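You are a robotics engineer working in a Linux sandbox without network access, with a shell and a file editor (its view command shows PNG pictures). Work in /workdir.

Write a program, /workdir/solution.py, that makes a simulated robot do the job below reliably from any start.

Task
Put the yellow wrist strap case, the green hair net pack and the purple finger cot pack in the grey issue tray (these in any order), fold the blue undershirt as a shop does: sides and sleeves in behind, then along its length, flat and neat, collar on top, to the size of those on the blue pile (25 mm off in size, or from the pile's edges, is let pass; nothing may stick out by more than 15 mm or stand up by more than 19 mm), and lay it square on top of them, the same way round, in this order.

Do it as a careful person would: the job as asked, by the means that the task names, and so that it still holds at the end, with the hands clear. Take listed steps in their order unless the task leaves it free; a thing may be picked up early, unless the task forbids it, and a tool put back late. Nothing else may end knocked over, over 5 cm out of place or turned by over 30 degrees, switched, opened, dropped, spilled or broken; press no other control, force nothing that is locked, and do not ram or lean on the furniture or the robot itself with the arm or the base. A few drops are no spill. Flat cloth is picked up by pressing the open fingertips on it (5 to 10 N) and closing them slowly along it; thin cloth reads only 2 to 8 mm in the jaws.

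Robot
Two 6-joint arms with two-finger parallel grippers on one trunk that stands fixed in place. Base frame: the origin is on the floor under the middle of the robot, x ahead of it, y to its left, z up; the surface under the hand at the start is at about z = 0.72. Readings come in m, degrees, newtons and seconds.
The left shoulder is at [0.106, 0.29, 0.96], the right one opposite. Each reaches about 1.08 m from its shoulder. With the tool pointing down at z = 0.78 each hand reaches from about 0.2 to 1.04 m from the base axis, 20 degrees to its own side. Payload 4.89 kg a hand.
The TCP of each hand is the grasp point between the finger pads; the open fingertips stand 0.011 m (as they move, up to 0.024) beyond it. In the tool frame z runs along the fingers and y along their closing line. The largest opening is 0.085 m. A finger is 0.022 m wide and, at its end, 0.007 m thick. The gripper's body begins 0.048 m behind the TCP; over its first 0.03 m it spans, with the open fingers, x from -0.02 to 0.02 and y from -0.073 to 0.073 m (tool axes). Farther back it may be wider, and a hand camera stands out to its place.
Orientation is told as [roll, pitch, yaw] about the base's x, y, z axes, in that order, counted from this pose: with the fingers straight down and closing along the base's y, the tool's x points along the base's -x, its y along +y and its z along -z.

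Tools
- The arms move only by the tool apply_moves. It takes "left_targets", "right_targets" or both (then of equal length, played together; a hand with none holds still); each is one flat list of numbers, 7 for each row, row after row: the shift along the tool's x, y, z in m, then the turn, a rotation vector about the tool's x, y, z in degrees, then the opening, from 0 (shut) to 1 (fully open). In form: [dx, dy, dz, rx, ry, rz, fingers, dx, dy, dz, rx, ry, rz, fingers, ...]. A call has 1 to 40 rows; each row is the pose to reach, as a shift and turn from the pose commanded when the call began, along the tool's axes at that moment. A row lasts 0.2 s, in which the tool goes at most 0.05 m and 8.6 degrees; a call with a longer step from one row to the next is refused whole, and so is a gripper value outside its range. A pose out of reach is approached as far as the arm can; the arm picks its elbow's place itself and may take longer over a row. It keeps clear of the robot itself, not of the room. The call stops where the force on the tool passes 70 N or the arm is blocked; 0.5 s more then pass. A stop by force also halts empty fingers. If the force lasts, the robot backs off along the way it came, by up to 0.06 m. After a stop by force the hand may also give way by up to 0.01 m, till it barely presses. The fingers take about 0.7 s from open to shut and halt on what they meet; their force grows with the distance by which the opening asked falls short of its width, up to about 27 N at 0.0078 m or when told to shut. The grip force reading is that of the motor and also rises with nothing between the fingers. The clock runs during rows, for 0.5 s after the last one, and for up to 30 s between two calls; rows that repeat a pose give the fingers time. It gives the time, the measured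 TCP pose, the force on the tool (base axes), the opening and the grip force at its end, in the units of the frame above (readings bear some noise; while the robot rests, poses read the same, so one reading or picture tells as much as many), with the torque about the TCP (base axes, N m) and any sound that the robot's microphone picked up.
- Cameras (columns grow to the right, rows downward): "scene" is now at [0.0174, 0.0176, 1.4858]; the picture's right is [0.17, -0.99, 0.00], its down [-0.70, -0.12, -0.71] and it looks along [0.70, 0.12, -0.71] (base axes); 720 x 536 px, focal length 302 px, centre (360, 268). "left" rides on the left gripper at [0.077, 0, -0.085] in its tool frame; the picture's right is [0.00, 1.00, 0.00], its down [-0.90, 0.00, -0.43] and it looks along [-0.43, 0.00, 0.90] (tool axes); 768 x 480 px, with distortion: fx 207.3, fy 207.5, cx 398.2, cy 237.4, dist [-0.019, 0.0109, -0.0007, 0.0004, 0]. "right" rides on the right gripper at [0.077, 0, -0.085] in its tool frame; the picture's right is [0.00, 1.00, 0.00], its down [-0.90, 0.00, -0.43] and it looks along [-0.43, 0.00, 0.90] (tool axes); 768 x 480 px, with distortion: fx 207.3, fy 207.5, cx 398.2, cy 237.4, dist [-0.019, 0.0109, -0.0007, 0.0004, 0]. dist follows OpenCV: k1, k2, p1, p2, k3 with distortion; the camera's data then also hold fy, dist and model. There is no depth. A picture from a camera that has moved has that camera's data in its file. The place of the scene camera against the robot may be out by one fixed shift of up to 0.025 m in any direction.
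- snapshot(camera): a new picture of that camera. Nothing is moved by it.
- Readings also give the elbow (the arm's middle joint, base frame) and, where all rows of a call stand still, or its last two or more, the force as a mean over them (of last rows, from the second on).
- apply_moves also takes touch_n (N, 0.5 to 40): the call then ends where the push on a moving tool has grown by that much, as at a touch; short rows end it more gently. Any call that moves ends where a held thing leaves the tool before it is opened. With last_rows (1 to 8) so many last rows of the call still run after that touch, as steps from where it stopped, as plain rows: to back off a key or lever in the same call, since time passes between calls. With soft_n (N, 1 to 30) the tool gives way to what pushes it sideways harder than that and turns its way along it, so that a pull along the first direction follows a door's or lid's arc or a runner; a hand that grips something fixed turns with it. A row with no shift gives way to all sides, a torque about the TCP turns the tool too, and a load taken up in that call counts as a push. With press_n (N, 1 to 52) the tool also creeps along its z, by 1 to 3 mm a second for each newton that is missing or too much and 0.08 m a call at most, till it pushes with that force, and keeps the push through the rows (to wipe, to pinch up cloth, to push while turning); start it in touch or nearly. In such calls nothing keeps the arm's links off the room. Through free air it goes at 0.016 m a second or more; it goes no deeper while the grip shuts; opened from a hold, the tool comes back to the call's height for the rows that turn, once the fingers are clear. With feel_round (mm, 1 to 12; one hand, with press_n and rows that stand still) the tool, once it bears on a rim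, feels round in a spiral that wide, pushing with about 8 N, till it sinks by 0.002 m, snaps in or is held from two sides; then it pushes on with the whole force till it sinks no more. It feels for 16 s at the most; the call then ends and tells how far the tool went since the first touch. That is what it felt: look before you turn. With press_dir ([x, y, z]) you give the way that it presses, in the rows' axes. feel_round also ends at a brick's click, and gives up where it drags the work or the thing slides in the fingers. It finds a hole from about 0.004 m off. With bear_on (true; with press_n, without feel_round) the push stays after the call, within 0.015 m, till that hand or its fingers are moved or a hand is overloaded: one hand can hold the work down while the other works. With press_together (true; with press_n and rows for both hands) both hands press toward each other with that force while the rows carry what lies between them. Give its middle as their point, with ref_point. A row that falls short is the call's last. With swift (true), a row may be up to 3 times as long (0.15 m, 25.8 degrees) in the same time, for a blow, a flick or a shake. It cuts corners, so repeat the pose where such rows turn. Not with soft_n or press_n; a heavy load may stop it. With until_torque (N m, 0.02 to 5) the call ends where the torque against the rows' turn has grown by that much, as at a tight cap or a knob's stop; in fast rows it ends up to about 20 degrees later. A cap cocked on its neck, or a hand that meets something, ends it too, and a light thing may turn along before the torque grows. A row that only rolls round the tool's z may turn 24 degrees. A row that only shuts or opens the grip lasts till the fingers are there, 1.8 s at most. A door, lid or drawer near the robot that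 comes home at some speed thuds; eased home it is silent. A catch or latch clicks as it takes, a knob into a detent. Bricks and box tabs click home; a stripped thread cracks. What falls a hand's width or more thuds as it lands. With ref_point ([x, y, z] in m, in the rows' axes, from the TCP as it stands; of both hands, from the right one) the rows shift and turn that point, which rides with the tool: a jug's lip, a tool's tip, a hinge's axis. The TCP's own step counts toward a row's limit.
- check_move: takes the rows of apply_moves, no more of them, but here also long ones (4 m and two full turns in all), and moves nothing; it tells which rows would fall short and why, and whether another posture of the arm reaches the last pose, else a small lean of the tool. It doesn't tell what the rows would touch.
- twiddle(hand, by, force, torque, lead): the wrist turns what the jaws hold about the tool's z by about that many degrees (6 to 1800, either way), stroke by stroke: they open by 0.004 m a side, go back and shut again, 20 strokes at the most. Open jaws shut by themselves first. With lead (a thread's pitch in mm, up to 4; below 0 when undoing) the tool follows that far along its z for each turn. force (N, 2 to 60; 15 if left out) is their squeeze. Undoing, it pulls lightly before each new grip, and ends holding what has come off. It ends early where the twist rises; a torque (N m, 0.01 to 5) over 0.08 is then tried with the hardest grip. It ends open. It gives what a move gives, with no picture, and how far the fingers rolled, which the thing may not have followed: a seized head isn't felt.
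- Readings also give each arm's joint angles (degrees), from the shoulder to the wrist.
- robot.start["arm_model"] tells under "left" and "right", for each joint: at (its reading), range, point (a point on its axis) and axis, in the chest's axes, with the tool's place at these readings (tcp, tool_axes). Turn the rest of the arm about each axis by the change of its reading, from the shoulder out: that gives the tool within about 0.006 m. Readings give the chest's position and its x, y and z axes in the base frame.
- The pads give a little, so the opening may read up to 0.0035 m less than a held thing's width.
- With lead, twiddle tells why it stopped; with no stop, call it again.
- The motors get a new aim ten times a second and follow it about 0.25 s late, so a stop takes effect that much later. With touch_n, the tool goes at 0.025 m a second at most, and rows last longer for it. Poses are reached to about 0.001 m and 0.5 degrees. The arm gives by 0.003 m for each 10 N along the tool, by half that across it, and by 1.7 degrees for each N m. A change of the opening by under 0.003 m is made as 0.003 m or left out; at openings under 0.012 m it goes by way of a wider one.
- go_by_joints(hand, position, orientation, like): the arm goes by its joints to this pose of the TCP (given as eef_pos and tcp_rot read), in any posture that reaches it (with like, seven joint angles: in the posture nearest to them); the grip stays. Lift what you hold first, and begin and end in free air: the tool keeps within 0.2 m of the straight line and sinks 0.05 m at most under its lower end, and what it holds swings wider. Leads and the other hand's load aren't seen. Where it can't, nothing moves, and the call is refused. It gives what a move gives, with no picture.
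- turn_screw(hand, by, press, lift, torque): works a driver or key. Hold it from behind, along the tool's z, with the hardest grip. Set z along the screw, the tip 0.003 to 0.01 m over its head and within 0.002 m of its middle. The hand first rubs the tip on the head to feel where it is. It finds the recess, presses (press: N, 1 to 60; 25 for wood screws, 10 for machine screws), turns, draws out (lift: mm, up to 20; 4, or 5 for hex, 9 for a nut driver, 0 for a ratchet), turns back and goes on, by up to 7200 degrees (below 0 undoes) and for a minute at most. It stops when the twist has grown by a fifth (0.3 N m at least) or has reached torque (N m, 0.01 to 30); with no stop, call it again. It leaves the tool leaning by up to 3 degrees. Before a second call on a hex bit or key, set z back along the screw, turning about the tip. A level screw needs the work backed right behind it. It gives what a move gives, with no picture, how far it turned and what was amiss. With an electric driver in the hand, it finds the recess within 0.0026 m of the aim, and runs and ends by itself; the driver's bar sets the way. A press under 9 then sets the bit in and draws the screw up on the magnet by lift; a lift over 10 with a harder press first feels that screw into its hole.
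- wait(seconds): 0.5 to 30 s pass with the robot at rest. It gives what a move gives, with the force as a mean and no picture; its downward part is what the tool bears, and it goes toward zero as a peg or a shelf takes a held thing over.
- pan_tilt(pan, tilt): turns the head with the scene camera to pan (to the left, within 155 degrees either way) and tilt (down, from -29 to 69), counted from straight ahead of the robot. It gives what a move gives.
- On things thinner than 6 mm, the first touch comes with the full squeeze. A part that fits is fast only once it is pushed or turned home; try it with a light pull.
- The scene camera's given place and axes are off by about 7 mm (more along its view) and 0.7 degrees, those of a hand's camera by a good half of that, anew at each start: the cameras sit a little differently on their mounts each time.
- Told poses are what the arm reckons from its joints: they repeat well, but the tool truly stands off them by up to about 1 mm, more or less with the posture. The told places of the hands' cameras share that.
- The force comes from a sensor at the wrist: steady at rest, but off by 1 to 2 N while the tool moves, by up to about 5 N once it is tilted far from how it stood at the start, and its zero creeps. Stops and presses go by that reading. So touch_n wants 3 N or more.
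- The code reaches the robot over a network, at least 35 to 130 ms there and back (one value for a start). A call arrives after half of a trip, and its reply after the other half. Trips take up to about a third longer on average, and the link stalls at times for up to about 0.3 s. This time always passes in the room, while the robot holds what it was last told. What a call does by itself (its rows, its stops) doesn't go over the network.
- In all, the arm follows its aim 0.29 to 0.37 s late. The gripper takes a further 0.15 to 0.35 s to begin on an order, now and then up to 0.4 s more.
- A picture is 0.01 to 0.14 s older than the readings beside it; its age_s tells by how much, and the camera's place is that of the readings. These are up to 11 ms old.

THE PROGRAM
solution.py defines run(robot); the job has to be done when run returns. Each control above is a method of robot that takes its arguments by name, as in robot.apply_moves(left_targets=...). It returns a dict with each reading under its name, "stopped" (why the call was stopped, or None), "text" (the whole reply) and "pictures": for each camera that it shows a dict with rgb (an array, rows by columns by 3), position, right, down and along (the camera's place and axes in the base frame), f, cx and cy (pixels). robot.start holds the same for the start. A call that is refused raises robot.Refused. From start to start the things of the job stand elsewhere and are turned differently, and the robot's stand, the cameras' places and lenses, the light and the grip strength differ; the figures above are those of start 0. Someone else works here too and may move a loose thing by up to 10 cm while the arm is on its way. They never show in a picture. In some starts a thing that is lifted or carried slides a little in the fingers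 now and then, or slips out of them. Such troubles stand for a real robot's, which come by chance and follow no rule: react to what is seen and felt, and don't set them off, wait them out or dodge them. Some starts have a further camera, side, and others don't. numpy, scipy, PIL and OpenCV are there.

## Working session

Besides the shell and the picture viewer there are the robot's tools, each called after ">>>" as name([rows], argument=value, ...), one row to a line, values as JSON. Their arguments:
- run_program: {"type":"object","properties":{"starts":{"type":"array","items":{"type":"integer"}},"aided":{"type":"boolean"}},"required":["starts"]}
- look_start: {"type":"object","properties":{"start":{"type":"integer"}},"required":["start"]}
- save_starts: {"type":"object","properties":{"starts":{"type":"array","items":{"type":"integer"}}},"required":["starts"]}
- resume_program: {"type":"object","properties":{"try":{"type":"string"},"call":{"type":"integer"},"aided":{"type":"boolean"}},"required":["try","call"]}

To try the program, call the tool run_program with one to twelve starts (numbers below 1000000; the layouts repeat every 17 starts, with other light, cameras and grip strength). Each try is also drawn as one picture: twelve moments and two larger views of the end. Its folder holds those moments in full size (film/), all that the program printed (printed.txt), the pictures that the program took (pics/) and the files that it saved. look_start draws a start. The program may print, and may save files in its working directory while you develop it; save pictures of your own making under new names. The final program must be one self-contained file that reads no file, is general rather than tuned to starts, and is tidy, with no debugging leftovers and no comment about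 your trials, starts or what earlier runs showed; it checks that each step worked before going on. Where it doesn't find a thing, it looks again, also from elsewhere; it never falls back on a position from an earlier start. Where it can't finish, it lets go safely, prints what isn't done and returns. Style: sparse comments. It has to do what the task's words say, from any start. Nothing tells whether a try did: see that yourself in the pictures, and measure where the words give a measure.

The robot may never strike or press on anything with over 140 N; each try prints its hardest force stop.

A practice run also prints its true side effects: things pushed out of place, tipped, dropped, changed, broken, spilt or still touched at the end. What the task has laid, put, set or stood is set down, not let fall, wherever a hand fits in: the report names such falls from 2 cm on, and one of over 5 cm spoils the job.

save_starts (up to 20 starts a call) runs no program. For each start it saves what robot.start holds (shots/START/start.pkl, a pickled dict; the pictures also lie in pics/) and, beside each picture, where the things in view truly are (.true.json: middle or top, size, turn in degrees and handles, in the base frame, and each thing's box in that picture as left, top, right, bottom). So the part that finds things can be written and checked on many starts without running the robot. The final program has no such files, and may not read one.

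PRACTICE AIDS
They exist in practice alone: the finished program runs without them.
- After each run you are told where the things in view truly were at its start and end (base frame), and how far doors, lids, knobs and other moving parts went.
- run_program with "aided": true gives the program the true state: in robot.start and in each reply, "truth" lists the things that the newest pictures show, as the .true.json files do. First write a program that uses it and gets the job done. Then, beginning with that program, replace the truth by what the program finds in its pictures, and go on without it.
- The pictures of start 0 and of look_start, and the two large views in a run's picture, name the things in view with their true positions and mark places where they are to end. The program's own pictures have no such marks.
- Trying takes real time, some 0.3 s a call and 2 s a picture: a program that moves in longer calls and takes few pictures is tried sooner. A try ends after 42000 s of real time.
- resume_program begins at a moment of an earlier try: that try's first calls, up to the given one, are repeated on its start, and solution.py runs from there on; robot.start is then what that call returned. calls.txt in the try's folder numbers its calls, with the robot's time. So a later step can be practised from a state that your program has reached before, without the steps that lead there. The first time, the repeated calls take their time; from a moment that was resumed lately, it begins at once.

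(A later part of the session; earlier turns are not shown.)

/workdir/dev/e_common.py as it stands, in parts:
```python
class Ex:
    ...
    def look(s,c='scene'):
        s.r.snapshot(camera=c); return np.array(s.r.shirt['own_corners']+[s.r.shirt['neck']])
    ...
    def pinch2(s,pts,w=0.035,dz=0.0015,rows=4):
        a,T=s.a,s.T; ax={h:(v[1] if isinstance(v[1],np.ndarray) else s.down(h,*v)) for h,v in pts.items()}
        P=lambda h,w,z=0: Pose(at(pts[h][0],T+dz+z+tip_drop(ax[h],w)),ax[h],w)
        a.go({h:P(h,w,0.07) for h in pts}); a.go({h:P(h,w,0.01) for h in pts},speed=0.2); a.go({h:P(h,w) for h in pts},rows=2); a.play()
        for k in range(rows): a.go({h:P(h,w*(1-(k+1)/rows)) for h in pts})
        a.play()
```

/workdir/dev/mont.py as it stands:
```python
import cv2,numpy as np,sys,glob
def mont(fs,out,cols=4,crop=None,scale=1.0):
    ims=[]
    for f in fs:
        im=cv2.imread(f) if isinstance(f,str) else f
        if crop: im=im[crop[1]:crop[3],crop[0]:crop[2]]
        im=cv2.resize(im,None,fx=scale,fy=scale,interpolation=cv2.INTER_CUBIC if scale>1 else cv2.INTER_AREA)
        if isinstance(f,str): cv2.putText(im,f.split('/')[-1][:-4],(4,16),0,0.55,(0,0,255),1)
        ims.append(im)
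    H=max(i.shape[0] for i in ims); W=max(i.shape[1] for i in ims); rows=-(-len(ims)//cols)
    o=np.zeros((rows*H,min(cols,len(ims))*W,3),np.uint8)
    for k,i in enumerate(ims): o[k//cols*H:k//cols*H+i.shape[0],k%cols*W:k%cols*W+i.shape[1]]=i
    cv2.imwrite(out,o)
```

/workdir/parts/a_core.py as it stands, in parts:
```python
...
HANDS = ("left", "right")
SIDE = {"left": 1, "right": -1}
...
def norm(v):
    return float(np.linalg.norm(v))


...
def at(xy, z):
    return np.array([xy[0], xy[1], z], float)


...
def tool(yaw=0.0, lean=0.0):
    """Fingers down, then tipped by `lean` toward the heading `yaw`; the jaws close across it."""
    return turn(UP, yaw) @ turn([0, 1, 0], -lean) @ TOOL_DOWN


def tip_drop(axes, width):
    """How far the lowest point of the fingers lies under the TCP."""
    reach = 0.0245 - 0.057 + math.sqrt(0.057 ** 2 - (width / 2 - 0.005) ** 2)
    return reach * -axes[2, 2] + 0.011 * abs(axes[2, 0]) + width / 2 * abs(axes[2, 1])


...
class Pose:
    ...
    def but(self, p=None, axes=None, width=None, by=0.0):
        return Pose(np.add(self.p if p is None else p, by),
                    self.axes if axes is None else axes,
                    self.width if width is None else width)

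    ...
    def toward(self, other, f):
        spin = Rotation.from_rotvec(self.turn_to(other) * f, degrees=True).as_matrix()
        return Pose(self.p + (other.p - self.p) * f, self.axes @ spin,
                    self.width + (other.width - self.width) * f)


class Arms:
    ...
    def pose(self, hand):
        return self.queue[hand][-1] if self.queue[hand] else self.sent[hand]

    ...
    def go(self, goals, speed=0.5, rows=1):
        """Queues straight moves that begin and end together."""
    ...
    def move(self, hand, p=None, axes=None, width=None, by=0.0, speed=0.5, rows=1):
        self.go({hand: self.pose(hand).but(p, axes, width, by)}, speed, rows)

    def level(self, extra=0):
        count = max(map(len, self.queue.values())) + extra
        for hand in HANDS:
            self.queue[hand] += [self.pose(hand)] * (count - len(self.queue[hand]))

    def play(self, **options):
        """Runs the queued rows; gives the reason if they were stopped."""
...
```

View /workdir/v/a.png

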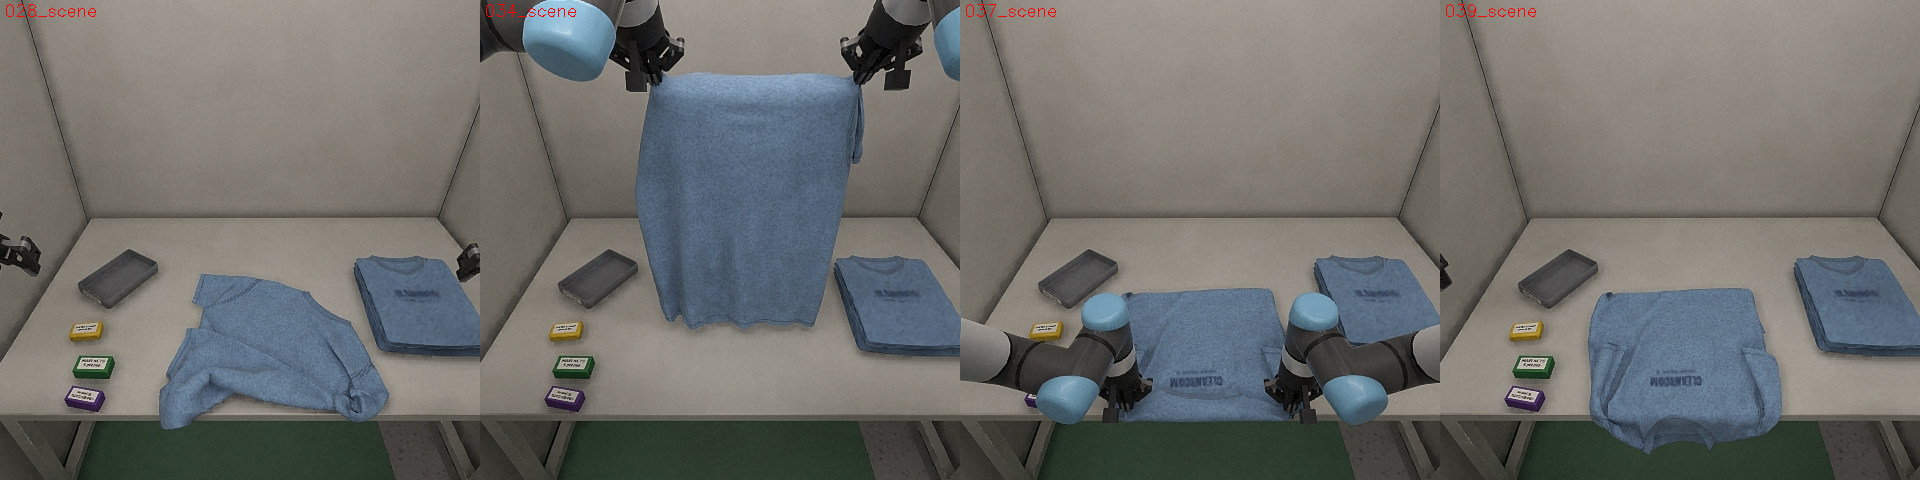

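```bash
cd /workdir/dev && cat > jit.py <<'E'
"""Tiny Python-subset -> x86-64 compiler. Types: int, and 4-float vector (scalars are broadcast).
Arrays and constants come from env and are baked in. float32 (n,4): vectors, float32 (n,): scalars, int32: flat."""
import ast, ctypes, mmap, struct, textwrap, collections, numpy as np
IT=[0,1,2,6,7]; IL=[3,5,8,9,10,12,13,14,15]; VL=list(range(8,32))
class K:
    def __init__(s,src,env):
        s.env=env; s.c=bytearray(); s.lab={}; s.fix=[]; s.nl=0; s.loops=[]; s.keep=[]
        s.pool=np.zeros((256,4),np.float32); s.pk={}
        t=ast.parse(textwrap.dedent(src)); s.ty={}; cnt=collections.Counter()
        def scan(n,w):
            if isinstance(n,ast.For):
                s.ty[n.target.id]='i'; n.end=f'_e{id(n)}'; s.ty[n.end]='i'; cnt[n.end]+=0; w*=4; cnt[n.target.id]+=3*w
            if isinstance(n,ast.While): w*=4
            if isinstance(n,ast.Assign) and isinstance(n.targets[0],ast.Name):
                k=n.targets[0].id; y=s.type(n.value); assert s.ty.setdefault(k,y)==y,(k,n.lineno)
            if isinstance(n,ast.Name): cnt[n.id]+=w
            for c in ast.iter_child_nodes(n): scan(c,w)
        scan(t,1); s.loc={}; free={'i':IL[:],'v':VL[:]}; off=0
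        for k in sorted(s.ty,key=lambda k:-cnt[k]):
            f=free[s.ty[k]]
            if f: s.loc[k]=f.pop(0)
            else: s.loc[k]=(4,None,0,off); off+=16
        for r in (3,5,12,13,14,15): s.b(*([0x41] if r>7 else []),0x50+(r&7))
        s.io(0x81,5,4); s.d(off+8)
        s.block(t.body)
        s.io(0x81,0,4); s.d(off+8)
        for r in (15,14,13,12,5,3): s.b(*([0x41] if r>7 else []),0x58+(r&7))
        s.b(0xc3)
        for p,l in s.fix: s.c[p:p+4]=struct.pack('<i',s.lab[l]-p-4)
        s.m=mmap.mmap(-1,len(s.c)+64,prot=7); s.m.write(s.c)
        s.f=ctypes.CFUNCTYPE(None)(ctypes.addressof(ctypes.c_char.from_buffer(s.m)))
    def __call__(s): s.f()
    def b(s,*x): s.c+=bytes(x)
    def d(s,x): s.c+=struct.pack('<i',x)
    def modrm(s,r,m):
        if isinstance(m,int): s.b(0xc0|(r&7)<<3|m&7)
        else:
            b,i,sc,d=m; s.b(0x84|(r&7)<<3,sc<<6|((4 if i is None else i)&7)<<3|b&7); s.d(d)
    def io(s,op,r,m,w=1):
        X,B=(0,m>>3) if isinstance(m,int) else ((m[1] or 0)>>3,m[0]>>3)
        s.b(0x40|w<<3|(r>>3)<<2|X<<1|B,*(op if isinstance(op,tuple) else (op,))); s.modrm(r,m)
    def vo(s,op,r,v,m,pp=0,mm=1,w=0,imm=None):
        X,B=(m>>4,m>>3&1) if isinstance(m,int) else ((m[1] or 0)>>3,m[0]>>3)
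        s.b(0x62,((r>>3&1)<<7|X<<6|B<<5|(r>>4)<<4)^0xf0|mm,w<<7|(~v&15)<<3|4|pp,(0 if v>15 else 8),op); s.modrm(r,m)
        if imm is not None: s.b(imm)
    def new(s): s.nl+=1; return s.nl
    def here(s,l): s.lab[l]=len(s.c)
    def jmp(s,l,cc=None):
        s.b(*([0xe9] if cc is None else [0x0f,0x80+cc])); s.fix.append((len(s.c),l)); s.d(0)
    def const(s,n):
        if isinstance(n,ast.Constant): return n.value
        if isinstance(n,ast.Name) and n.id not in s.ty: return s.env[n.id]
        if isinstance(n,ast.Tuple): return tuple(s.const(e) for e in n.elts)
        if isinstance(n,ast.UnaryOp) and s.const(n.operand) is not None: return -s.const(n.operand)
    def type(s,n):
        c=s.const(n)
        if c is not None: return 'i' if isinstance(c,(int,np.integer)) else 'v'
        if isinstance(n,ast.Name): return s.ty[n.id]
        if isinstance(n,ast.BinOp): return 'v' if 'v' in (s.type(n.left),s.type(n.right)) else 'i'
        if isinstance(n,ast.UnaryOp): return s.type(n.operand)
        if isinstance(n,ast.Subscript): return 'i' if s.env[n.value.id].dtype==np.int32 else 'v'
        if isinstance(n,ast.Call): return 'i' if n.func.id in('int','signs') else 'v'
        return 'v'
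    def addr(s,a): s.b(0x49,0xbb); s.c+=struct.pack('<Q',a)
    def mem(s,n,vi,ii):
        a=s.env[n.value.id]; s.keep.append(a); assert a.flags.c_contiguous and a.itemsize==4,n.value.id
        vec=a.dtype==np.float32 and a.ndim==2; e=n.slice; d=0
        if isinstance(e,ast.BinOp) and isinstance(e.op,ast.Add) and s.const(e.right) is not None: d=s.const(e.right); e=e.left
        r=s.ie(e,vi,ii)
        if vec: s.io(0x8d,IT[ii],(r,r,0,0)); r=IT[ii]
        s.addr(a.ctypes.data); return (11,r,3 if vec else 2,d*(16 if vec else 4)),vec
    def ie(s,n,vi,ii):
        assert s.type(n)=='i',ast.unparse(n)
        t=IT[ii]; c=s.const(n)
        if c is not None: s.io(0xc7,0,t); s.d(int(c))
        elif isinstance(n,ast.Name):
            l=s.loc[n.id]
            if isinstance(l,int): return l
            s.io(0x8b,t,l)
        elif isinstance(n,ast.Subscript): s.io(0x63,t,s.mem(n,vi,ii)[0])
        elif isinstance(n,ast.BinOp):
            a=s.ie(n.left,vi,ii)
            if a!=t: s.io(0x8b,t,a)
            o=type(n.op)
            if o in(ast.LShift,ast.RShift): s.io(0xc1,4 if o is ast.LShift else 7,t); s.b(s.const(n.right))
            else: s.io({ast.Add:3,ast.Sub:0x2b,ast.Mult:(0x0f,0xaf),ast.BitAnd:0x23,ast.BitOr:0x0b,ast.BitXor:0x33}[o],t,s.ie(n.right,vi,ii+1))
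        elif n.func.id=='int': s.vo(0x2c,t,0,s.ve(n.args[0],vi,ii),pp=2,w=1)
        else:
            r=s.ve(n.args[0],vi,ii)
            if r!=vi: s.vo(0x10,vi,0,r)
            s.b(0xc5,0xf8,0x50,0xc0|t<<3|vi)
        return t
    def pc(s,c,t):
        c=tuple(c)+(0,)*(4-len(c)) if isinstance(c,tuple) else (c,)*4
        k=s.pk.setdefault(repr(c),len(s.pk)); s.pool[k]=c; s.addr(s.pool.ctypes.data); s.vo(0x10,t,0,(11,None,0,16*k)); return t
    def ve(s,n,t,ii):
        assert t<8
        c=s.const(n)
        if c is not None: return s.pc(c,t)
        if s.type(n)=='i':
            r=s.ie(n,t,ii); s.vo(0x57,t,t,t); s.vo(0x2a,t,t,r,pp=2,w=1); s.vo(0xc6,t,t,t,imm=0)
        elif isinstance(n,ast.Name):
            l=s.loc[n.id]
            if isinstance(l,int): return l
            s.vo(0x10,t,0,l)
        elif isinstance(n,ast.Subscript):
            m,vec=s.mem(n,t,ii)
            s.vo(0x10,t,0,m) if vec else s.vo(0x18,t,0,m,pp=1,mm=2)
        elif isinstance(n,ast.Attribute):
            a=s.ve(n.value,t,ii); s.vo(0xc6,t,a,a,imm=0x55*'xyzw'.index(n.attr))
        elif isinstance(n,ast.UnaryOp):
            a=s.ve(n.operand,t,ii); s.vo(0x57,t,a,s.pc(-0.0,t+1))
        elif isinstance(n,ast.BinOp):
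            a=s.ve(n.left,t,ii); b=s.ve(n.right,t+1,ii); s.vo({ast.Add:0x58,ast.Mult:0x59,ast.Sub:0x5c,ast.Div:0x5e}[type(n.op)],t,a,b)
        else:
            f=n.func.id; a=s.ve(n.args[0],t,ii); b=s.ve(n.args[1],t+1,ii) if len(n.args)>1 else None; assert t<7
            if f=='sqrt': s.vo(0x51,t,0,a)
            elif f=='float': return a
            elif f=='floor': s.vo(0x08,t,0,a,pp=1,mm=3,imm=9)
            elif f=='abs': s.vo(0x55,t,s.pc(-0.0,t+1),a)
            elif f in('min','max'): s.vo(0x5d if f=='min' else 0x5f,t,a,b)
            elif f=='sat': s.vo(0x5f,t,a,s.pc(0.0,t+1)); s.vo(0x5d,t,t,s.pc(1.0,t+1))
            elif f=='dot':
                s.vo(0x59,t,a,b)
                for im in(0x4e,0xb1): s.vo(0xc6,t+1,t,t,imm=im); s.vo(0x58,t,t,t+1)
            elif f=='cross':
                assert t<5
                s.vo(0xc6,t+2,b,b,imm=0xc9); s.vo(0xc6,t+3,a,a,imm=0xc9); s.vo(0x59,t+2,t+2,a); s.vo(0x59,t+3,t+3,b); s.vo(0x5c,t,t+2,t+3); s.vo(0xc6,t,t,t,imm=0xc9)
            else: raise Exception(f)
        return t
    def cond(s,n,l,when):
        if isinstance(n,ast.BoolOp):
            if isinstance(n.op,ast.Or)==when:
                for v in n.values: s.cond(v,l,when)
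            else:
                e=s.new()
                for v in n.values[:-1]: s.cond(v,e,not when)
                s.cond(n.values[-1],l,when); s.here(e)
            return
        a,b,o=n.left,n.comparators[0],type(n.ops[0]); assert len(n.ops)==1
        if 'v' in(s.type(a),s.type(b)):
            x=s.ve(a,0,0); s.vo(0x2e,x,0,s.ve(b,1,0)); cc={ast.Lt:2,ast.GtE:3,ast.Eq:4,ast.NotEq:5,ast.LtE:6,ast.Gt:7}[o]
        else:
            x=s.ie(a,0,0); s.io(0x3b,x,s.ie(b,0,1)); cc={ast.Lt:12,ast.GtE:13,ast.Eq:4,ast.NotEq:5,ast.LtE:14,ast.Gt:15}[o]
        s.jmp(l,cc if when else cc^1)
    def assign(s,t,v):
        if s.type(t)=='i':
            r=s.ie(v,0,0)
            s.io(0x89,r,s.loc[t.id]) if isinstance(t,ast.Name) else s.io(0x89,r,s.mem(t,0,1)[0],w=0)
        else:
            r=s.ve(v,0,0)
            if isinstance(t,ast.Name): s.vo(0x11,r,0,s.loc[t.id])
            else: m,vec=s.mem(t,1,0); s.vo(0x11,r,0,m,pp=0 if vec else 2)
    def block(s,body):
        N=lambda k: ast.Name(k)
        for n in body:
            if isinstance(n,ast.Assign): s.assign(n.targets[0],n.value)
            elif isinstance(n,ast.AugAssign): s.assign(n.target,ast.BinOp(n.target,n.op,n.value))
            elif isinstance(n,ast.If):
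                e,f=s.new(),s.new(); s.cond(n.test,e,False); s.block(n.body)
                if n.orelse: s.jmp(f)
                s.here(e); s.block(n.orelse); s.here(f)
            elif isinstance(n,(ast.For,ast.While)):
                top,nxt,end=s.new(),s.new(),s.new(); s.loops.append((nxt,end)); F=isinstance(n,ast.For)
                if F:
                    a=n.iter.args; s.assign(N(n.end),a[-1]); s.assign(n.target,a[0] if len(a)>1 else ast.Constant(0))
                s.here(top); s.cond(ast.Compare(n.target,[ast.Lt()],[N(n.end)]) if F else n.test,end,False); s.block(n.body); s.here(nxt)
                if F: s.io(0xff,0,s.loc[n.target.id])
                s.jmp(top); s.here(end); s.loops.pop()
            elif isinstance(n,ast.Continue): s.jmp(s.loops[-1][0])
            elif isinstance(n,ast.Break): s.jmp(s.loops[-1][1])
            else: raise Exception(ast.dump(n))
E
cat > cloth.py <<'E'
"""Stand-in two-layer T-shirt (position based dynamics with self contact)."""
import numpy as np, cv2
from scipy.spatial import Delaunay
from jit import K
# half outline (u,v) from the neck's middle to the hem's middle; flag: the stretch that starts here is sewn
HALF=[((0,0.025),0),((0.045,0.019),0),((0.08,0),1),((0.2,0.06),1),((0.33,0.2),0),((0.25,0.292),1),((0.228,0.262),1),((0.232,0.635),0),((0,0.635),0)]
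def mesh(sp,half=HALF):
    pts=[p for p,_ in half]+[(-p[0],p[1]) for p,_ in half[-2:0:-1]]; fl=[f for _,f in half[:-1]]; fl+=fl[::-1]
    B=[];S=[]
    for i,p in enumerate(pts):
        p=np.array(p);q=np.array(pts[(i+1)%len(pts)]); n=max(1,round(np.linalg.norm(q-p)/sp))
        for k in range(n): B.append(p+(q-p)*k/n); S.append(fl[i] or (k==0 and fl[i-1]))
    B=np.array(B);S=np.array(S,bool); poly=(np.array(pts)*1000).astype(np.float32)
    ins=lambda p: cv2.pointPolygonTest(poly,(p[0]*1000,p[1]*1000),True)/1000
    UV=list(B[S]); side=[0]*len(UV); T=[]; TS=[]
    for sd in(1,-1):
        I=[np.array([(i+0.5*(j%2)+0.25*sd)*sp,(j+0.17*sd)*sp*0.866]) for i in range(-25,25) for j in range(45)]
        P=np.vstack([B,[p for p in I if ins(p)>0.55*sp]]); idx=np.zeros(len(P),int); s=np.r_[S,np.zeros(len(P)-len(B),bool)]
        idx[s]=np.arange(S.sum()); idx[~s]=len(UV)+np.arange((~s).sum()); UV+=list(P[~s]); side+=[sd]*(~s).sum()
        for t in Delaunay(P).simplices:
            if ins(P[t].mean(0))>0.0015: T.append(idx[t][::sd]); TS.append(sd)
    return np.array(UV),np.array(side),np.array(T),np.array(TS)
def v4(n): return np.zeros((n,4),np.float32)
def f1(n): return np.zeros(n,np.float32)
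def i1(n): return np.zeros(n,np.int32)
GRID='''
for i in range(NH+2):
    CS[i]=0
for i in range({n}):
    c=({lo}[i]+{hi}[i])*HC+OFF
    k=(int(c.x)+int(c.y)*37+int(c.z)*1117)&NM
    KEY[i]=k
    CS[k]+=1
for i in range(NH+1):
    CS[i+1]+=CS[i]
for i in range({n}):
    k=KEY[i]
    j=CS[k]-1
    CS[k]=j
    ORD[j]=i
    SL[j]={lo}[i]
    SH[j]={hi}[i]
'''
BROAD='''
for i in range(NV):
    a=X[i]
    b=a+V[i]*LOOK
    VL[i]=min(a,b)-MG
    VH[i]=max(a,b)+MG
for i in range(NT):
    TL[i]=min(min(VL[T[i*3]],VL[T[i*3+1]]),VL[T[i*3+2]])
    TH[i]=max(max(VH[T[i*3]],VH[T[i*3+1]]),VH[T[i*3+2]])
for i in range(NE):
    EL[i]=min(VL[E[i*2]],VL[E[i*2+1]])
    EH[i]=max(VH[E[i*2]],VH[E[i*2+1]])
'''+GRID.format(n='NT',lo='TL',hi='TH')+'''
m=0
for i in range(NV):
    a=VL[i]
    b=VH[i]
    c=(a+b)*HC+OFF
    k0=int(c.x)+int(c.y)*37+int(c.z)*1117
    n=0
    for q in range(9):
        k=(k0+NB[q])&NM
        for j in range(CS[k],CS[k+3]):
            TMP[n]=j
            n+=Z8[signs(min(b-SL[j],SH[j]-a))]
    for q in range(n):
        k=ORD[TMP[q]]*3
        if T[k]!=i and T[k+1]!=i and T[k+2]!=i and m<MAXP:
            P[m]=i
            P[m+1]=T[k]
            P[m+2]=T[k+1]
            P[m+3]=T[k+2]
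            m+=4
CNT[0]=m>>2
'''+GRID.format(n='NE',lo='EL',hi='EH')+'''
for i in range(NE):
    a=SL[i]
    b=SH[i]
    e=ORD[i]
    k0=KEY[e]
    n=0
    for q in range(4,9):
        k=(k0+NB[q])&NM
        j0=CS[k]
        if q==4:
            j0=i+1
        for j in range(j0,CS[k+3]):
            TMP[n]=j
            n+=Z8[signs(min(b-SL[j],SH[j]-a))]
    e0=E[e*2]
    e1=E[e*2+1]
    for q in range(n):
        k=ORD[TMP[q]]*2
        j=E[k]
        k=E[k+1]
        P[m]=e0
        P[m+1]=e1
        P[m+2]=j
        P[m+3]=k
        if (j-e0)*(j-e1)*(k-e0)*(k-e1)!=0 and m<MAXP:
            m+=4
CNT[1]=m>>2
'''
EMIT='''
    dd=sqrt(dot(r,r))+1e-9
    r=r/dd
    rv=V[i0]*w0+V[i1]*w1+V[i2]*w2+V[i3]*w3
    if dd+min(dot(rv,r),0.0)*LOOK<HM+sqrt(dot(rv,rv))*0.002 and m<MAXC:
        C[m*4]=i0
        C[m*4+1]=i1
        C[m*4+2]=i2
        C[m*4+3]=i3
        CW[m]=w0*(1,0,0,0)+w1*(0,1,0,0)+w2*(0,0,1,0)+w3*(0,0,0,1)
        CN[m]=r
        CI[m]=1.0/(w0*w0*W[i0]+w1*w1*W[i1]+w2*w2*W[i2]+w3*w3*W[i3]+0.02)
        CH[m]=min(dd+0.0004,H)
        m+=1
'''
SEG='''
        d1={1}-{0}
        t=sat(dot(p-{0},d1)/dot(d1,d1))
        q=p-{0}-d1*t
        if dot(q,q)<best:
            best=dot(q,q)
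            r=q
            {2}=t-1.0
            {3}=-t
            {4}=0.0
'''
NARROW='''
m=0
for k in range(CNT[0]):
    i0=P[k*4]
    i1=P[k*4+1]
    i2=P[k*4+2]
    i3=P[k*4+3]
    p=X[i0]
    a=X[i1]
    b=X[i2]
    c=X[i3]
    d1=b-a
    d2=c-a
    r=p-a
    q=cross(d1,d2)
    q=q/(dot(q,q)+1e-20)
    s=dot(cross(r,d2),q)
    t=dot(cross(d1,r),q)
    w0=1.0
    best=min(min(s,t),1.0-s-t)
    if best<-0.2:
        continue
    if best>=0.0:
        w1=s+t-1.0
        w2=-s
        w3=-t
        r=r-d1*s-d2*t
    else:
        best=9.0
'''+SEG.format('a','b','w1','w2','w3')+SEG.format('b','c','w2','w3','w1')+SEG.format('c','a','w3','w1','w2')+EMIT+'''
for k in range(CNT[0],CNT[1]):
    i0=P[k*4]
    i1=P[k*4+1]
    i2=P[k*4+2]
    i3=P[k*4+3]
    p=X[i0]
    q=X[i2]
    d1=X[i1]-p
    d2=X[i3]-q
    r=p-q
    q=cross(d1,d2)
    q=cross(r,q/(dot(q,q)+1e-16))
    s=dot(d2,q)
    t=dot(d1,q)
    if min(min(s,t),1.0-max(s,t))<=0.001:
        continue
    r=r+d1*s-d2*t
    w0=1.0-s
    w1=s
    w2=t-1.0
    w3=-t
'''+EMIT+'''
CNT[2]=m
m=0
for i0 in range(NV):
    for k in range(CNT[4]):
        p=X[i0]-BOX[k*5]
        a=BOX[k*5+1]
        b=BOX[k*5+2]
        c=BOX[k*5+3]
        d1=BOX[k*5+4]
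        p=dot(p,a)*(1,0,0)+dot(p,b)*(0,1,0)+dot(p,c)*(0,0,1)
        q=p-max(min(p,d1),-d1)
        dd=sqrt(dot(q,q))
        if dd<0.025:
            if dd<1e-6:
                r=c
                dd=p.z-d1.z
            else:
                r=(a*q.x+b*q.y+c*q.z)/dd
            G[m]=i0
            GN[m]=r
            GD[m]=dot(X[i0],r)+min(BR[k]-dd,0.0015)
            GM[m]=BM[k]
            m+=1
CNT[3]=m
for i0 in range(NV):
    N[i0]=0.0
for k in range(NT):
    i0=T[k*3]
    i1=T[k*3+1]
    i2=T[k*3+2]
    r=cross(X[i1]-X[i0],X[i2]-X[i0])
    dd=sqrt(dot(r,r))+1e-12
    s=dot(V[i0]+V[i1]+V[i2],r)/(dd*3.0)
    r=r*(s*(abs(s)+0.15)*AIR)
    N[i0]-=r
    N[i1]-=r
    N[i2]-=r
'''
STEP='''
for it in range(NS):
    if (it&1)==0:
        for i in range(NV):
            F[i]=N[i]+(0,0,-9.81)
        for k in range(NBE):
            i0=BE[k*4]
            i1=BE[k*4+1]
            i2=BE[k*4+2]
            i3=BE[k*4+3]
            w=BW[k]
            w0=w.x
            w1=w.y
            w2=w.z
            w3=w.w
            a=X[i0]
            r=(X[i1]-a)*w1+(X[i2]-a)*w2+(X[i3]-a)*w3
            d=dot(r,r)
            b=r-BP[k]
            b=b*min(YIELD/sqrt(dot(b,b)+1e-12),1.0)
            BP[k]=r-b
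            r=(r*(1.0+d*(0.17+d*0.09))+b*HYST+(V[i0]*w0+V[i1]*w1+V[i2]*w2+V[i3]*w3)*BD)*BK[k]
            F[i0]-=r*w0
            F[i1]-=r*w1
            F[i2]-=r*w2
            F[i3]-=r*w3
    for i in range(NV):
        a=X[i]
        D[i]=(V[i]*DAMP+F[i]*DT)*DT
        X0[i]=a
        X[i]=a+D[i]
    for k in range(CNT[5]):
        i=A[k]
        X[i]=X0[i]+AD[k]
    for k in range(NE):
        i0=E[k*2]
        i1=E[k*2+1]
        a=X[i0]
        b=X[i1]
        r=b-a
        d=1.0-L[k]/sqrt(dot(r,r))
        r=r*(max(d,d*SOFT)*EW[k])
        X[i0]=a+r*W[i0]
        X[i1]=b-r*W[i1]
    for k in range(CNT[2]):
        i0=C[k*4]
        i1=C[k*4+1]
        i2=C[k*4+2]
        i3=C[k*4+3]
        w=CW[k]
        w0=w.x
        w1=w.y
        w2=w.z
        w3=w.w
        n=CN[k]
        a=X[i0]
        r=(X[i1]-a)*w1+(X[i2]-a)*w2+(X[i3]-a)*w3
        d=CH[k]-dot(r,n)
        if d>0.0:
            b=X0[i0]
            r=r-((X0[i1]-b)*w1+(X0[i2]-b)*w2+(X0[i3]-b)*w3)
            r=r-n*dot(r,n)
            r=(n*d-r*min(d*MU/sqrt(dot(r,r)+1e-20),1.0))*CI[k]
            X[i0]=a+r*(w0*W[i0])
            X[i1]+=r*(w1*W[i1])
            X[i2]+=r*(w2*W[i2])
            X[i3]+=r*(w3*W[i3])
    for k in range(CNT[3]):
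        i=G[k]
        a=X[i]
        n=GN[k]
        d=GD[k]-dot(a,n)
        if d>0.0:
            r=a-X0[i]
            r=r-n*dot(r,n)
            X[i]=a+(n*d-r*min(d*GM[k]/sqrt(dot(r,r)+1e-20),1.0))*W[i]
    for i in range(NV):
        V[i]=(X[i]-X0[i])*IDT
'''
class Cloth:
    """Positions are kept relative to ORIGIN for float32's sake."""
    ORIGIN=np.array([0.7,0,0.72])
    def __init__(s,sp=0.025,bend=0.02,h=0.0022,mu=0.5,air=1.3,hyst=1.0,yld=0.15,soft=0.03,half=HALF):
        s.UV,s.side,s.T,s.TS=mesh(sp,half); T=s.T; nv=len(s.UV); s.h=h; s.dt=0.005; ns=10; ed={}
        for t,sd in zip(T,s.TS):
            for k in range(3): ed.setdefault(tuple(sorted((t[k],t[(k+1)%3]))),[]).append((t[(k+2)%3],sd))
        rng=np.random.default_rng(0); keys=list(ed); keys=[keys[i] for i in rng.permutation(len(keys))]; E=np.array(keys); s.E=E
        cr=lambda a,b:a[0]*b[1]-a[1]*b[0]; U=s.UV
        area=sum(abs(cr(U[t[1]]-U[t[0]],U[t[2]]-U[t[0]]))/2 for t in T); rho=0.16; m=rho*area/nv; s.m=m; B=rho*9.81*bend**3
        BE=[];BW=[];BK=[]
        for (a,b) in keys:
            o=ed[a,b]
            if len(o)==2 and o[0][1]==o[1][1]:
                c,d=o[0][0],o[1][0]; e=U[b]-U[a]; l=np.linalg.norm(e); hc,hd=[max(abs(cr(e,U[x]-U[a]))/l,1e-4) for x in(c,d)]; tc,td=[(U[x]-U[a])@e/l/l for x in(c,d)]
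                w=np.array([-(1-tc)/hc-(1-td)/hd,-tc/hc-td/hd,1/hc,1/hd]); BE.append((a,b,c,d)); BW.append(w); BK.append(min(B*2*l/(hc+hd)/m,3e4/(w@w)))
        ne=len(E); MAXP=1600000; MAXC=60000; NH=8192; dt=s.dt/ns
        e=s.e=dict(NV=nv,NT=len(T),NE=ne,NBE=len(BE),NS=ns,DT=dt,IDT=1/dt,H=h,HM=h+0.0006,MU=mu,SOFT=soft,DAMP=1-0.4*dt,BD=0.006,HYST=hyst,YIELD=yld,AIR=0.5*1.2*air/6/m,
            X=v4(nv),X0=v4(nv),V=v4(nv),F=v4(nv),N=v4(nv),D=v4(nv),W=f1(nv)+1,T=T.astype(np.int32).ravel(),E=E.astype(np.int32).ravel(),L=np.linalg.norm(U[E[:,0]]-U[E[:,1]],axis=1).astype(np.float32),EW=f1(ne)+0.5,
            BE=np.array(BE,np.int32).ravel(),BW=np.array(BW,np.float32),BK=np.array(BK,np.float32),BP=v4(len(BE)),VL=v4(nv),VH=v4(nv),TL=v4(len(T)),TH=v4(len(T)),EL=v4(ne),EH=v4(ne),SL=v4(ne),SH=v4(ne),
            KEY=i1(ne),ORD=i1(ne),TMP=i1(10*ne),CS=i1(NH+8),NH=NH+2,NM=NH-1,HC=0.5/(sp*1.25),OFF=(200,200,200),NB=np.array([-1+37*j+1117*k for k in(-1,0,1) for j in(-1,0,1)],np.int32),Z8=np.array([1]+[0]*7+[1]+[0]*7,np.int32),
            LOOK=0.008,MG=(h/2+0.0007,)*3,P=i1(MAXP+8),MAXP=MAXP,MAXC=MAXC,CNT=i1(8),C=i1(4*MAXC),CW=v4(MAXC),CN=v4(MAXC),CI=f1(MAXC),CH=f1(MAXC),
            BOX=v4(100),BR=f1(20),BM=f1(20),G=i1(nv*8),GN=v4(nv*8),GD=f1(nv*8),GM=f1(nv*8),A=i1(nv),AD=v4(nv))
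        s.broad,s.narrow,s.sub=K(BROAD,e),K(NARROW,e),K(STEP,e); s.Xb=v4(nv)+9; s.pinned=np.zeros(0,int)
    @property
    def x(s): return s.e['X'][:,:3]+s.ORIGIN
    def set(s,x): s.e['X'][:,:3]=x-s.ORIGIN; s.e['V'][:]=0; s.Xb+=9
    def box(s,k,c,R,half,mu,r=None):
        e=s.e; r=s.h/2 if r is None else r
        e['BOX'][5*k,:3]=np.array(c)-s.ORIGIN; e['BOX'][5*k+1:5*k+4,:3]=np.array(R).T; e['BOX'][5*k+4,:3]=half; e['BM'][k]=mu; e['BR'][k]=r; e['CNT'][4]=max(e['CNT'][4],k+1)
    def pin(s,idx):
        e=s.e; s.pinned=np.array(idx,int); e['W'][:]=1; e['W'][s.pinned]=0; e['A'][:len(idx)]=idx; e['CNT'][5]=len(idx)
        e['EW'][:]=1/np.maximum(e['W'][s.E].sum(1),1)
    def step(s,target=None):
        e=s.e; X=e['X']
        if len(s.pinned): e['AD'][:len(s.pinned),:3]=(target-s.ORIGIN-X[s.pinned,:3])/e['NS']
        if np.abs(X-s.Xb).max()>0.0007: s.broad(); s.Xb[:]=X
        s.narrow(); s.sub()
    def crossings(s):
        from scipy.spatial import cKDTree
        x=s.x; pr=cKDTree(x[s.E].mean(1)).sparse_distance_matrix(cKDTree(x[s.T].mean(1)),0.028,output_type='ndarray'); E=s.E[pr['i']];T=s.T[pr['j']]
        ok=~(E[:,:,None]==T[:,None,:]).any((1,2)); E=E[ok];T=T[ok]
        o=x[E[:,0]];d=x[E[:,1]]-o;a=x[T[:,0]];e1=x[T[:,1]]-a;e2=x[T[:,2]]-a;p=np.cross(d,e2);det=(e1*p).sum(1)+1e-30;t=o-a;u=(t*p).sum(1)/det;q=np.cross(t,e1);v=(d*q).sum(1)/det;w=(e2*q).sum(1)/det
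        return int(((u>0)&(v>0)&(u+v<1)&(w>0)&(w<1)).sum())
RAST='''
for k in range(NT[0]):
    a=S[k*3]
    b=S[k*3+1]
    c=S[k*3+2]
    lo=max(min(min(a,b),c)+0.999,0.0)
    hi=min(max(max(a,b),c)+1.0,SZ[0])
    d1=b-a
    d2=c-a
    inv=1.0/(d1.x*d2.y-d1.y*d2.x+1e-12)
    for y in range(int(lo.y),int(hi.y)):
        py=float(y)-a.y
        for x in range(int(lo.x),int(hi.x)):
            px=float(x)-a.x
            s=(px*d2.y-py*d2.x)*inv
            t=(d1.x*py-d1.y*px)*inv
            if min(min(s,t),1.0-s-t)>=-1e-5:
                z=a.z+d1.z*s+d2.z*t
                i=y*NT[1]+x
                if z>ZB[i]:
                    ZB[i]=z
                    ID[i]=k
                    BS[i]=s
                    BT[i]=t
'''
_r=dict(S=v4(120000),NT=i1(2),SZ=v4(1),ZB=f1(800*800),ID=i1(800*800),BS=f1(800*800),BT=f1(800*800)); _k=K(RAST,_r)
def raster(tri,cam,W,H):
    q=(tri-cam['position'])@np.array([cam['right'],cam['down'],cam['along']]).T; keep=np.where(q[...,2].min(1)>0.015)[0]; q=q[keep].reshape(-1,3)
    _r['S'][:len(q),:3]=np.c_[cam['f']*q[:,0]/q[:,2]+cam['cx'],cam['f']*q[:,1]/q[:,2]+cam['cy'],1/q[:,2]]
    _r['NT'][:]=len(keep),W; _r['SZ'][0]=W,H,0,0; _r['ZB'][:]=0; _r['ID'][:]=-1; _k(); g=lambda k:_r[k][:W*H].reshape(H,W)
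    return np.r_[keep,-1][g('ID')],g('BS'),g('BT'),g('ZB')
def box_tris(c,R,half,cell=9):
    out=[]; half=np.array(half,float)
    for ax in range(3):
        i,j=(ax+1)%3,(ax+2)%3; ni,nj=[int(np.ceil(2*half[k]/cell)) for k in(i,j)]
        for sg in(-1,1):
            g=np.zeros((ni+1,nj+1,3)); g[...,ax]=sg; g[...,i]=np.linspace(-1,1,ni+1)[:,None]; g[...,j]=np.linspace(-1,1,nj+1)
            out+=[np.stack([g[:-1,:-1],g[1:,:-1],g[1:,1:]],2).reshape(-1,3,3),np.stack([g[:-1,:-1],g[1:,1:],g[:-1,1:]],2).reshape(-1,3,3)]
    return np.vstack(out)*half@np.array(R).T+c
def render(cl,things,cam,W,H):
    x=cl.x; tri=np.vstack([x[cl.T]]+[t for t,_ in things]); nt=len(cl.T)
    col=np.vstack([np.tile([100,136,176],(nt,1))]+[np.tile(c,(len(t),1)) for t,c in things]+[[[140,140,135]]]).astype(np.float32)
    n=np.cross(tri[:,1]-tri[:,0],tri[:,2]-tri[:,0]); n/=np.linalg.norm(n,axis=1)[:,None]+1e-12
    fac=np.sign(((cam['position']-tri[:,0])*n).sum(1)); n*=fac[:,None]
    col[:-1]*=(0.72+0.28*n@np.array([-0.35,0.25,0.9]))[:,None]; col[:nt][fac[:nt]<0]*=0.85
    ID,S,T,Z=raster(tri,cam,W,H); im=col[ID]; m=(ID>=0)&(ID<nt); k=ID[m]; u=cl.UV[cl.T[k]]
    uv=u[:,0]+(u[:,1]-u[:,0])*S[m][:,None]+(u[:,2]-u[:,0])*T[m][:,None]; c=im[m]; fr=(cl.TS[k]>0)&(fac[k]>0)
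    c[fr&(abs(uv[:,0])<0.062)&(abs(uv[:,1]-0.16)<0.013)&(uv[:,0]%0.014<0.011)]*=[0.55,0.55,0.65]
    rr=np.hypot(uv[:,0]/0.08,uv[:,1]/np.where(cl.TS[k]>0,0.06,0.03)); c[(rr>1)&(rr<1.25)]*=0.88
    im[m]=c; return im
E
cat > t1.py <<'E'
from cloth import *; import time
from mont import mont
cl=Cloth(); print(len(cl.UV),len(cl.T)); I=np.eye(3)
cl.box(0,[0.85,-0.1,0.7],I,[0.395,0.7,0.016],0.45,0.005)
th=[(box_tris([0.85,-0.1,0.705],I,[0.4,0.7,0.015]),(175,172,165))]
cam=dict(position=np.array([0.017,0,1.486]),right=np.array([0,-1,0]),down=np.array([-0.574,0,-0.819]),along=np.array([0.819,0,-0.574]),f=356,cx=240,cy=248)
cl.set(np.c_[1.15-cl.UV[:,1],cl.UV[:,0],0.7235+0.0012*cl.side]); ims=[]
def run(T,d=None):
    t=time.time(); n=int(T/cl.dt); p=cl.x[cl.pinned]
    for i in range(n): f=(i+1)/n; cl.step(p+np.array(d if d is not None else 0)*(3*f*f-2*f**3))
    print(round((time.time()-t)/T,2),cl.e['CNT'][:4],cl.crossings(),cl.x[:,2].min().round(4),cl.x[:,2].max().round(4),np.abs(cl.e['V']).max().round(4))
def snap(): ims.append(render(cl,th,cam,480,440).astype(np.uint8)[...,::-1])
def grab(p): cl.pin(np.where(np.linalg.norm(cl.x[:,:2]-p[:2],axis=1)<0.017)[0])
near=lambda u,v: cl.x[np.linalg.norm(cl.UV-[u,v],axis=1).argmin()]
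run(0.5); snap(); grab(near(0,0.07)); run(2,[-0.35,0,0.78]); run(1); snap(); run(2,[0,0,-0.7]); cl.pin([]); run(1.5); snap()
grab(near(0,0.07)); run(2,[0,0.1,0.7]); run(2,[0,-0.3,-0.4]); snap(); grab(near(0.1,0.62)); run(2,[0,-0.2,0.78]); run(1); snap(); run(2,[0,0.3,-0.5]); snap(); cl.pin([]); run(2); snap()
mont(ims,'../v/a.png',4)
E
python3 t1.py
```

```text
1100 2132
0.16 [ 3201 15448  4032  1100] 0 0.721 0.7246 0.0003
0.29 [ 3384 16884  1176     0] 0 0.9352 1.5121 0.4856
0.29 [ 3351 15756   958     0] 0 0.9195 1.511 0.2858
0.37 [ 5894 28318  1980   295] 0 0.721 0.852 0.1106
0.33 [ 5491 26594  1773   286] 0 0.721 0.845 0.0095
0.35 [ 2746 13743   785     0] 0 1.0182 1.5155 0.2457
0.32 [ 2672 13643   849    76] 0 0.721 1.116 0.2462
0.32 [ 2194 11428   638     0] 0 1.3392 1.8314 0.0243
0.2 [ 2310 11917   770     0] 0 1.3412 1.8314 0.0842
0.3 [ 2375 12255   853     0] 0 0.8433 1.3314 0.0297
0.22 [ 3246 15986  1053   420] 8 0.721 0.8603 0.0032
```

View /workdir/v/a.png

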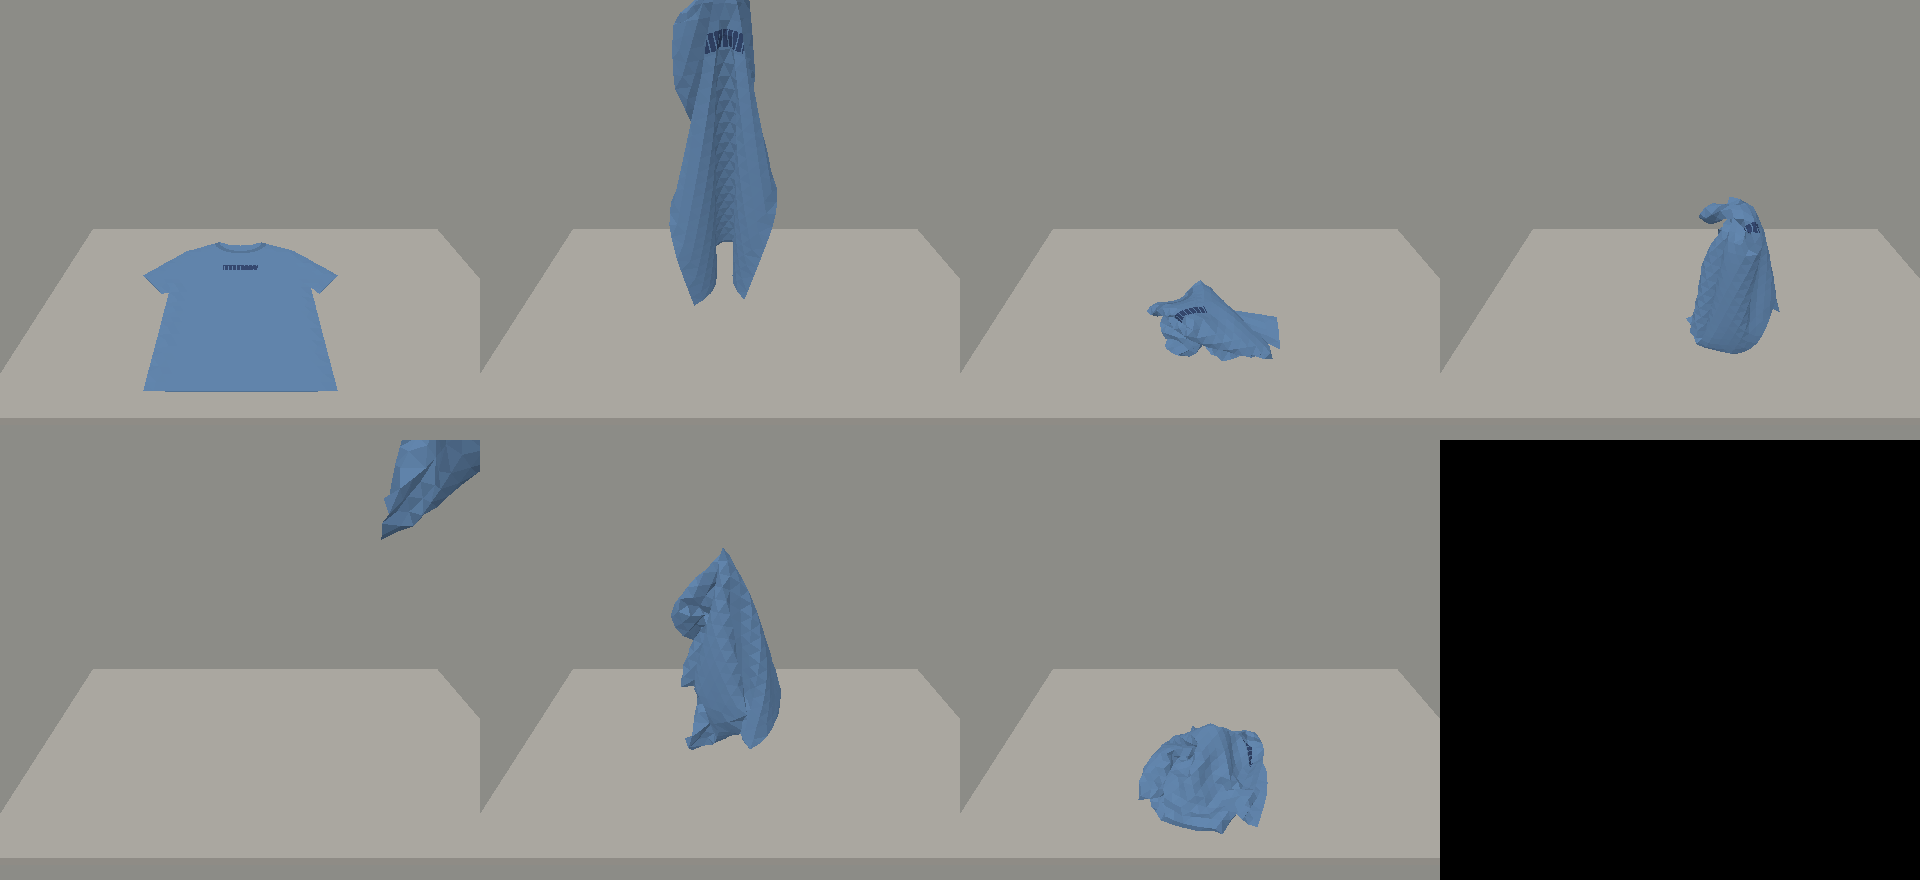

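```bash
cd /workdir && cat >> dev/e_common.py <<'E'
    def arc(s,h,to,height,n=6,z1=0.012,ax=None):
        a=s.a; q=a.pose(h); end=Pose(at(to,0),q.axes if ax is None else ax,0); end.p[2]=s.T+tip_drop(end.axes,0)+z1
        for k in range(1,n+1):
            t=math.pi*k/n; a.go({h:q.toward(end,(1-math.cos(t))/2).but(by=[0,0,height*math.sin(t)])},speed=0.24)
    def view(s):
        a=s.a; a.go({h:Pose([0.5,0.36*SIDE[h],1.05],tool(-SIDE[h]*50,15),a.pose(h).width) for h in HANDS}); a.play(); c=s.look(); s.r.snapshot(camera='right'); return c
E
cat > dev/e4.py <<'E'

def run(robot):
    e=Ex(robot); a=e.a; T=e.T; robot=e.r
    w=norm(a.pose('left').p-a.pose('right').p)-0.012
    G=lambda x,z,l: {h:Pose([x,0.0+w/2*SIDE[h],z],tool(0,l),0) for h in HANDS}
    a.go(G(0.99,1.39,80),speed=0.24); a.level(3)
    a.go(G(0.99,1.35,78),speed=0.24)
    a.go(G(0.70,1.0,35),speed=0.24)
    a.go(G(0.47,0.76,0),speed=0.24); a.play(); e.look()
    for h in HANDS: e.arc(h,[0.47,0.1*SIDE[h]],0.03,4)
    a.go({h:a.pose(h).but(width=0.04) for h in HANDS}); a.go({h:a.pose(h).but(by=[0,0,0.08]) for h in HANDS})
    c=e.view()
    S={h:c[2:4][(c[2:4,1]*SIDE[h]).argmax()] for h in HANDS}; H={h:c[:2][(c[:2,1]*SIDE[h]).argmax()] for h in HANDS}
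    mid=(H['left'][1]+H['right'][1])/2
    e.pinch2({h:(np.array([0.64,SIDE[h]*0.21]),0) for h in HANDS},w=0.04,dz=0.002)
    for h in HANDS:
        e.arc(h,[0.64,0.05*SIDE[h]],0.06); a.move(h,width=0.04); a.move(h,by=[0,0,0.08]); a.move(h,by=[0.1,SIDE[h]*0.2,0.02]); a.level()
    c=e.view()
    H={h:c[:2][(c[:2,1]*SIDE[h]).argmax()] for h in HANDS}
    e.pinch2({h:(H[h][:2]+[-0.025,0],tool(0,32)) for h in HANDS},w=0.04,dz=0.0005)
    for h in HANDS:
        e.arc(h,[H[h][0]-0.025,mid+0.045*SIDE[h]],0.06); a.move(h,width=0.04); a.move(h,by=[-0.04,0,0.08]); a.move(h,by=[-0.1,SIDE[h]*0.2,0.02]); a.level()
    c=e.view()
E
cat parts/a_core.py parts/dbg.py dev/e_common.py dev/e4.py > solution.py
```

```text
(no output)
```

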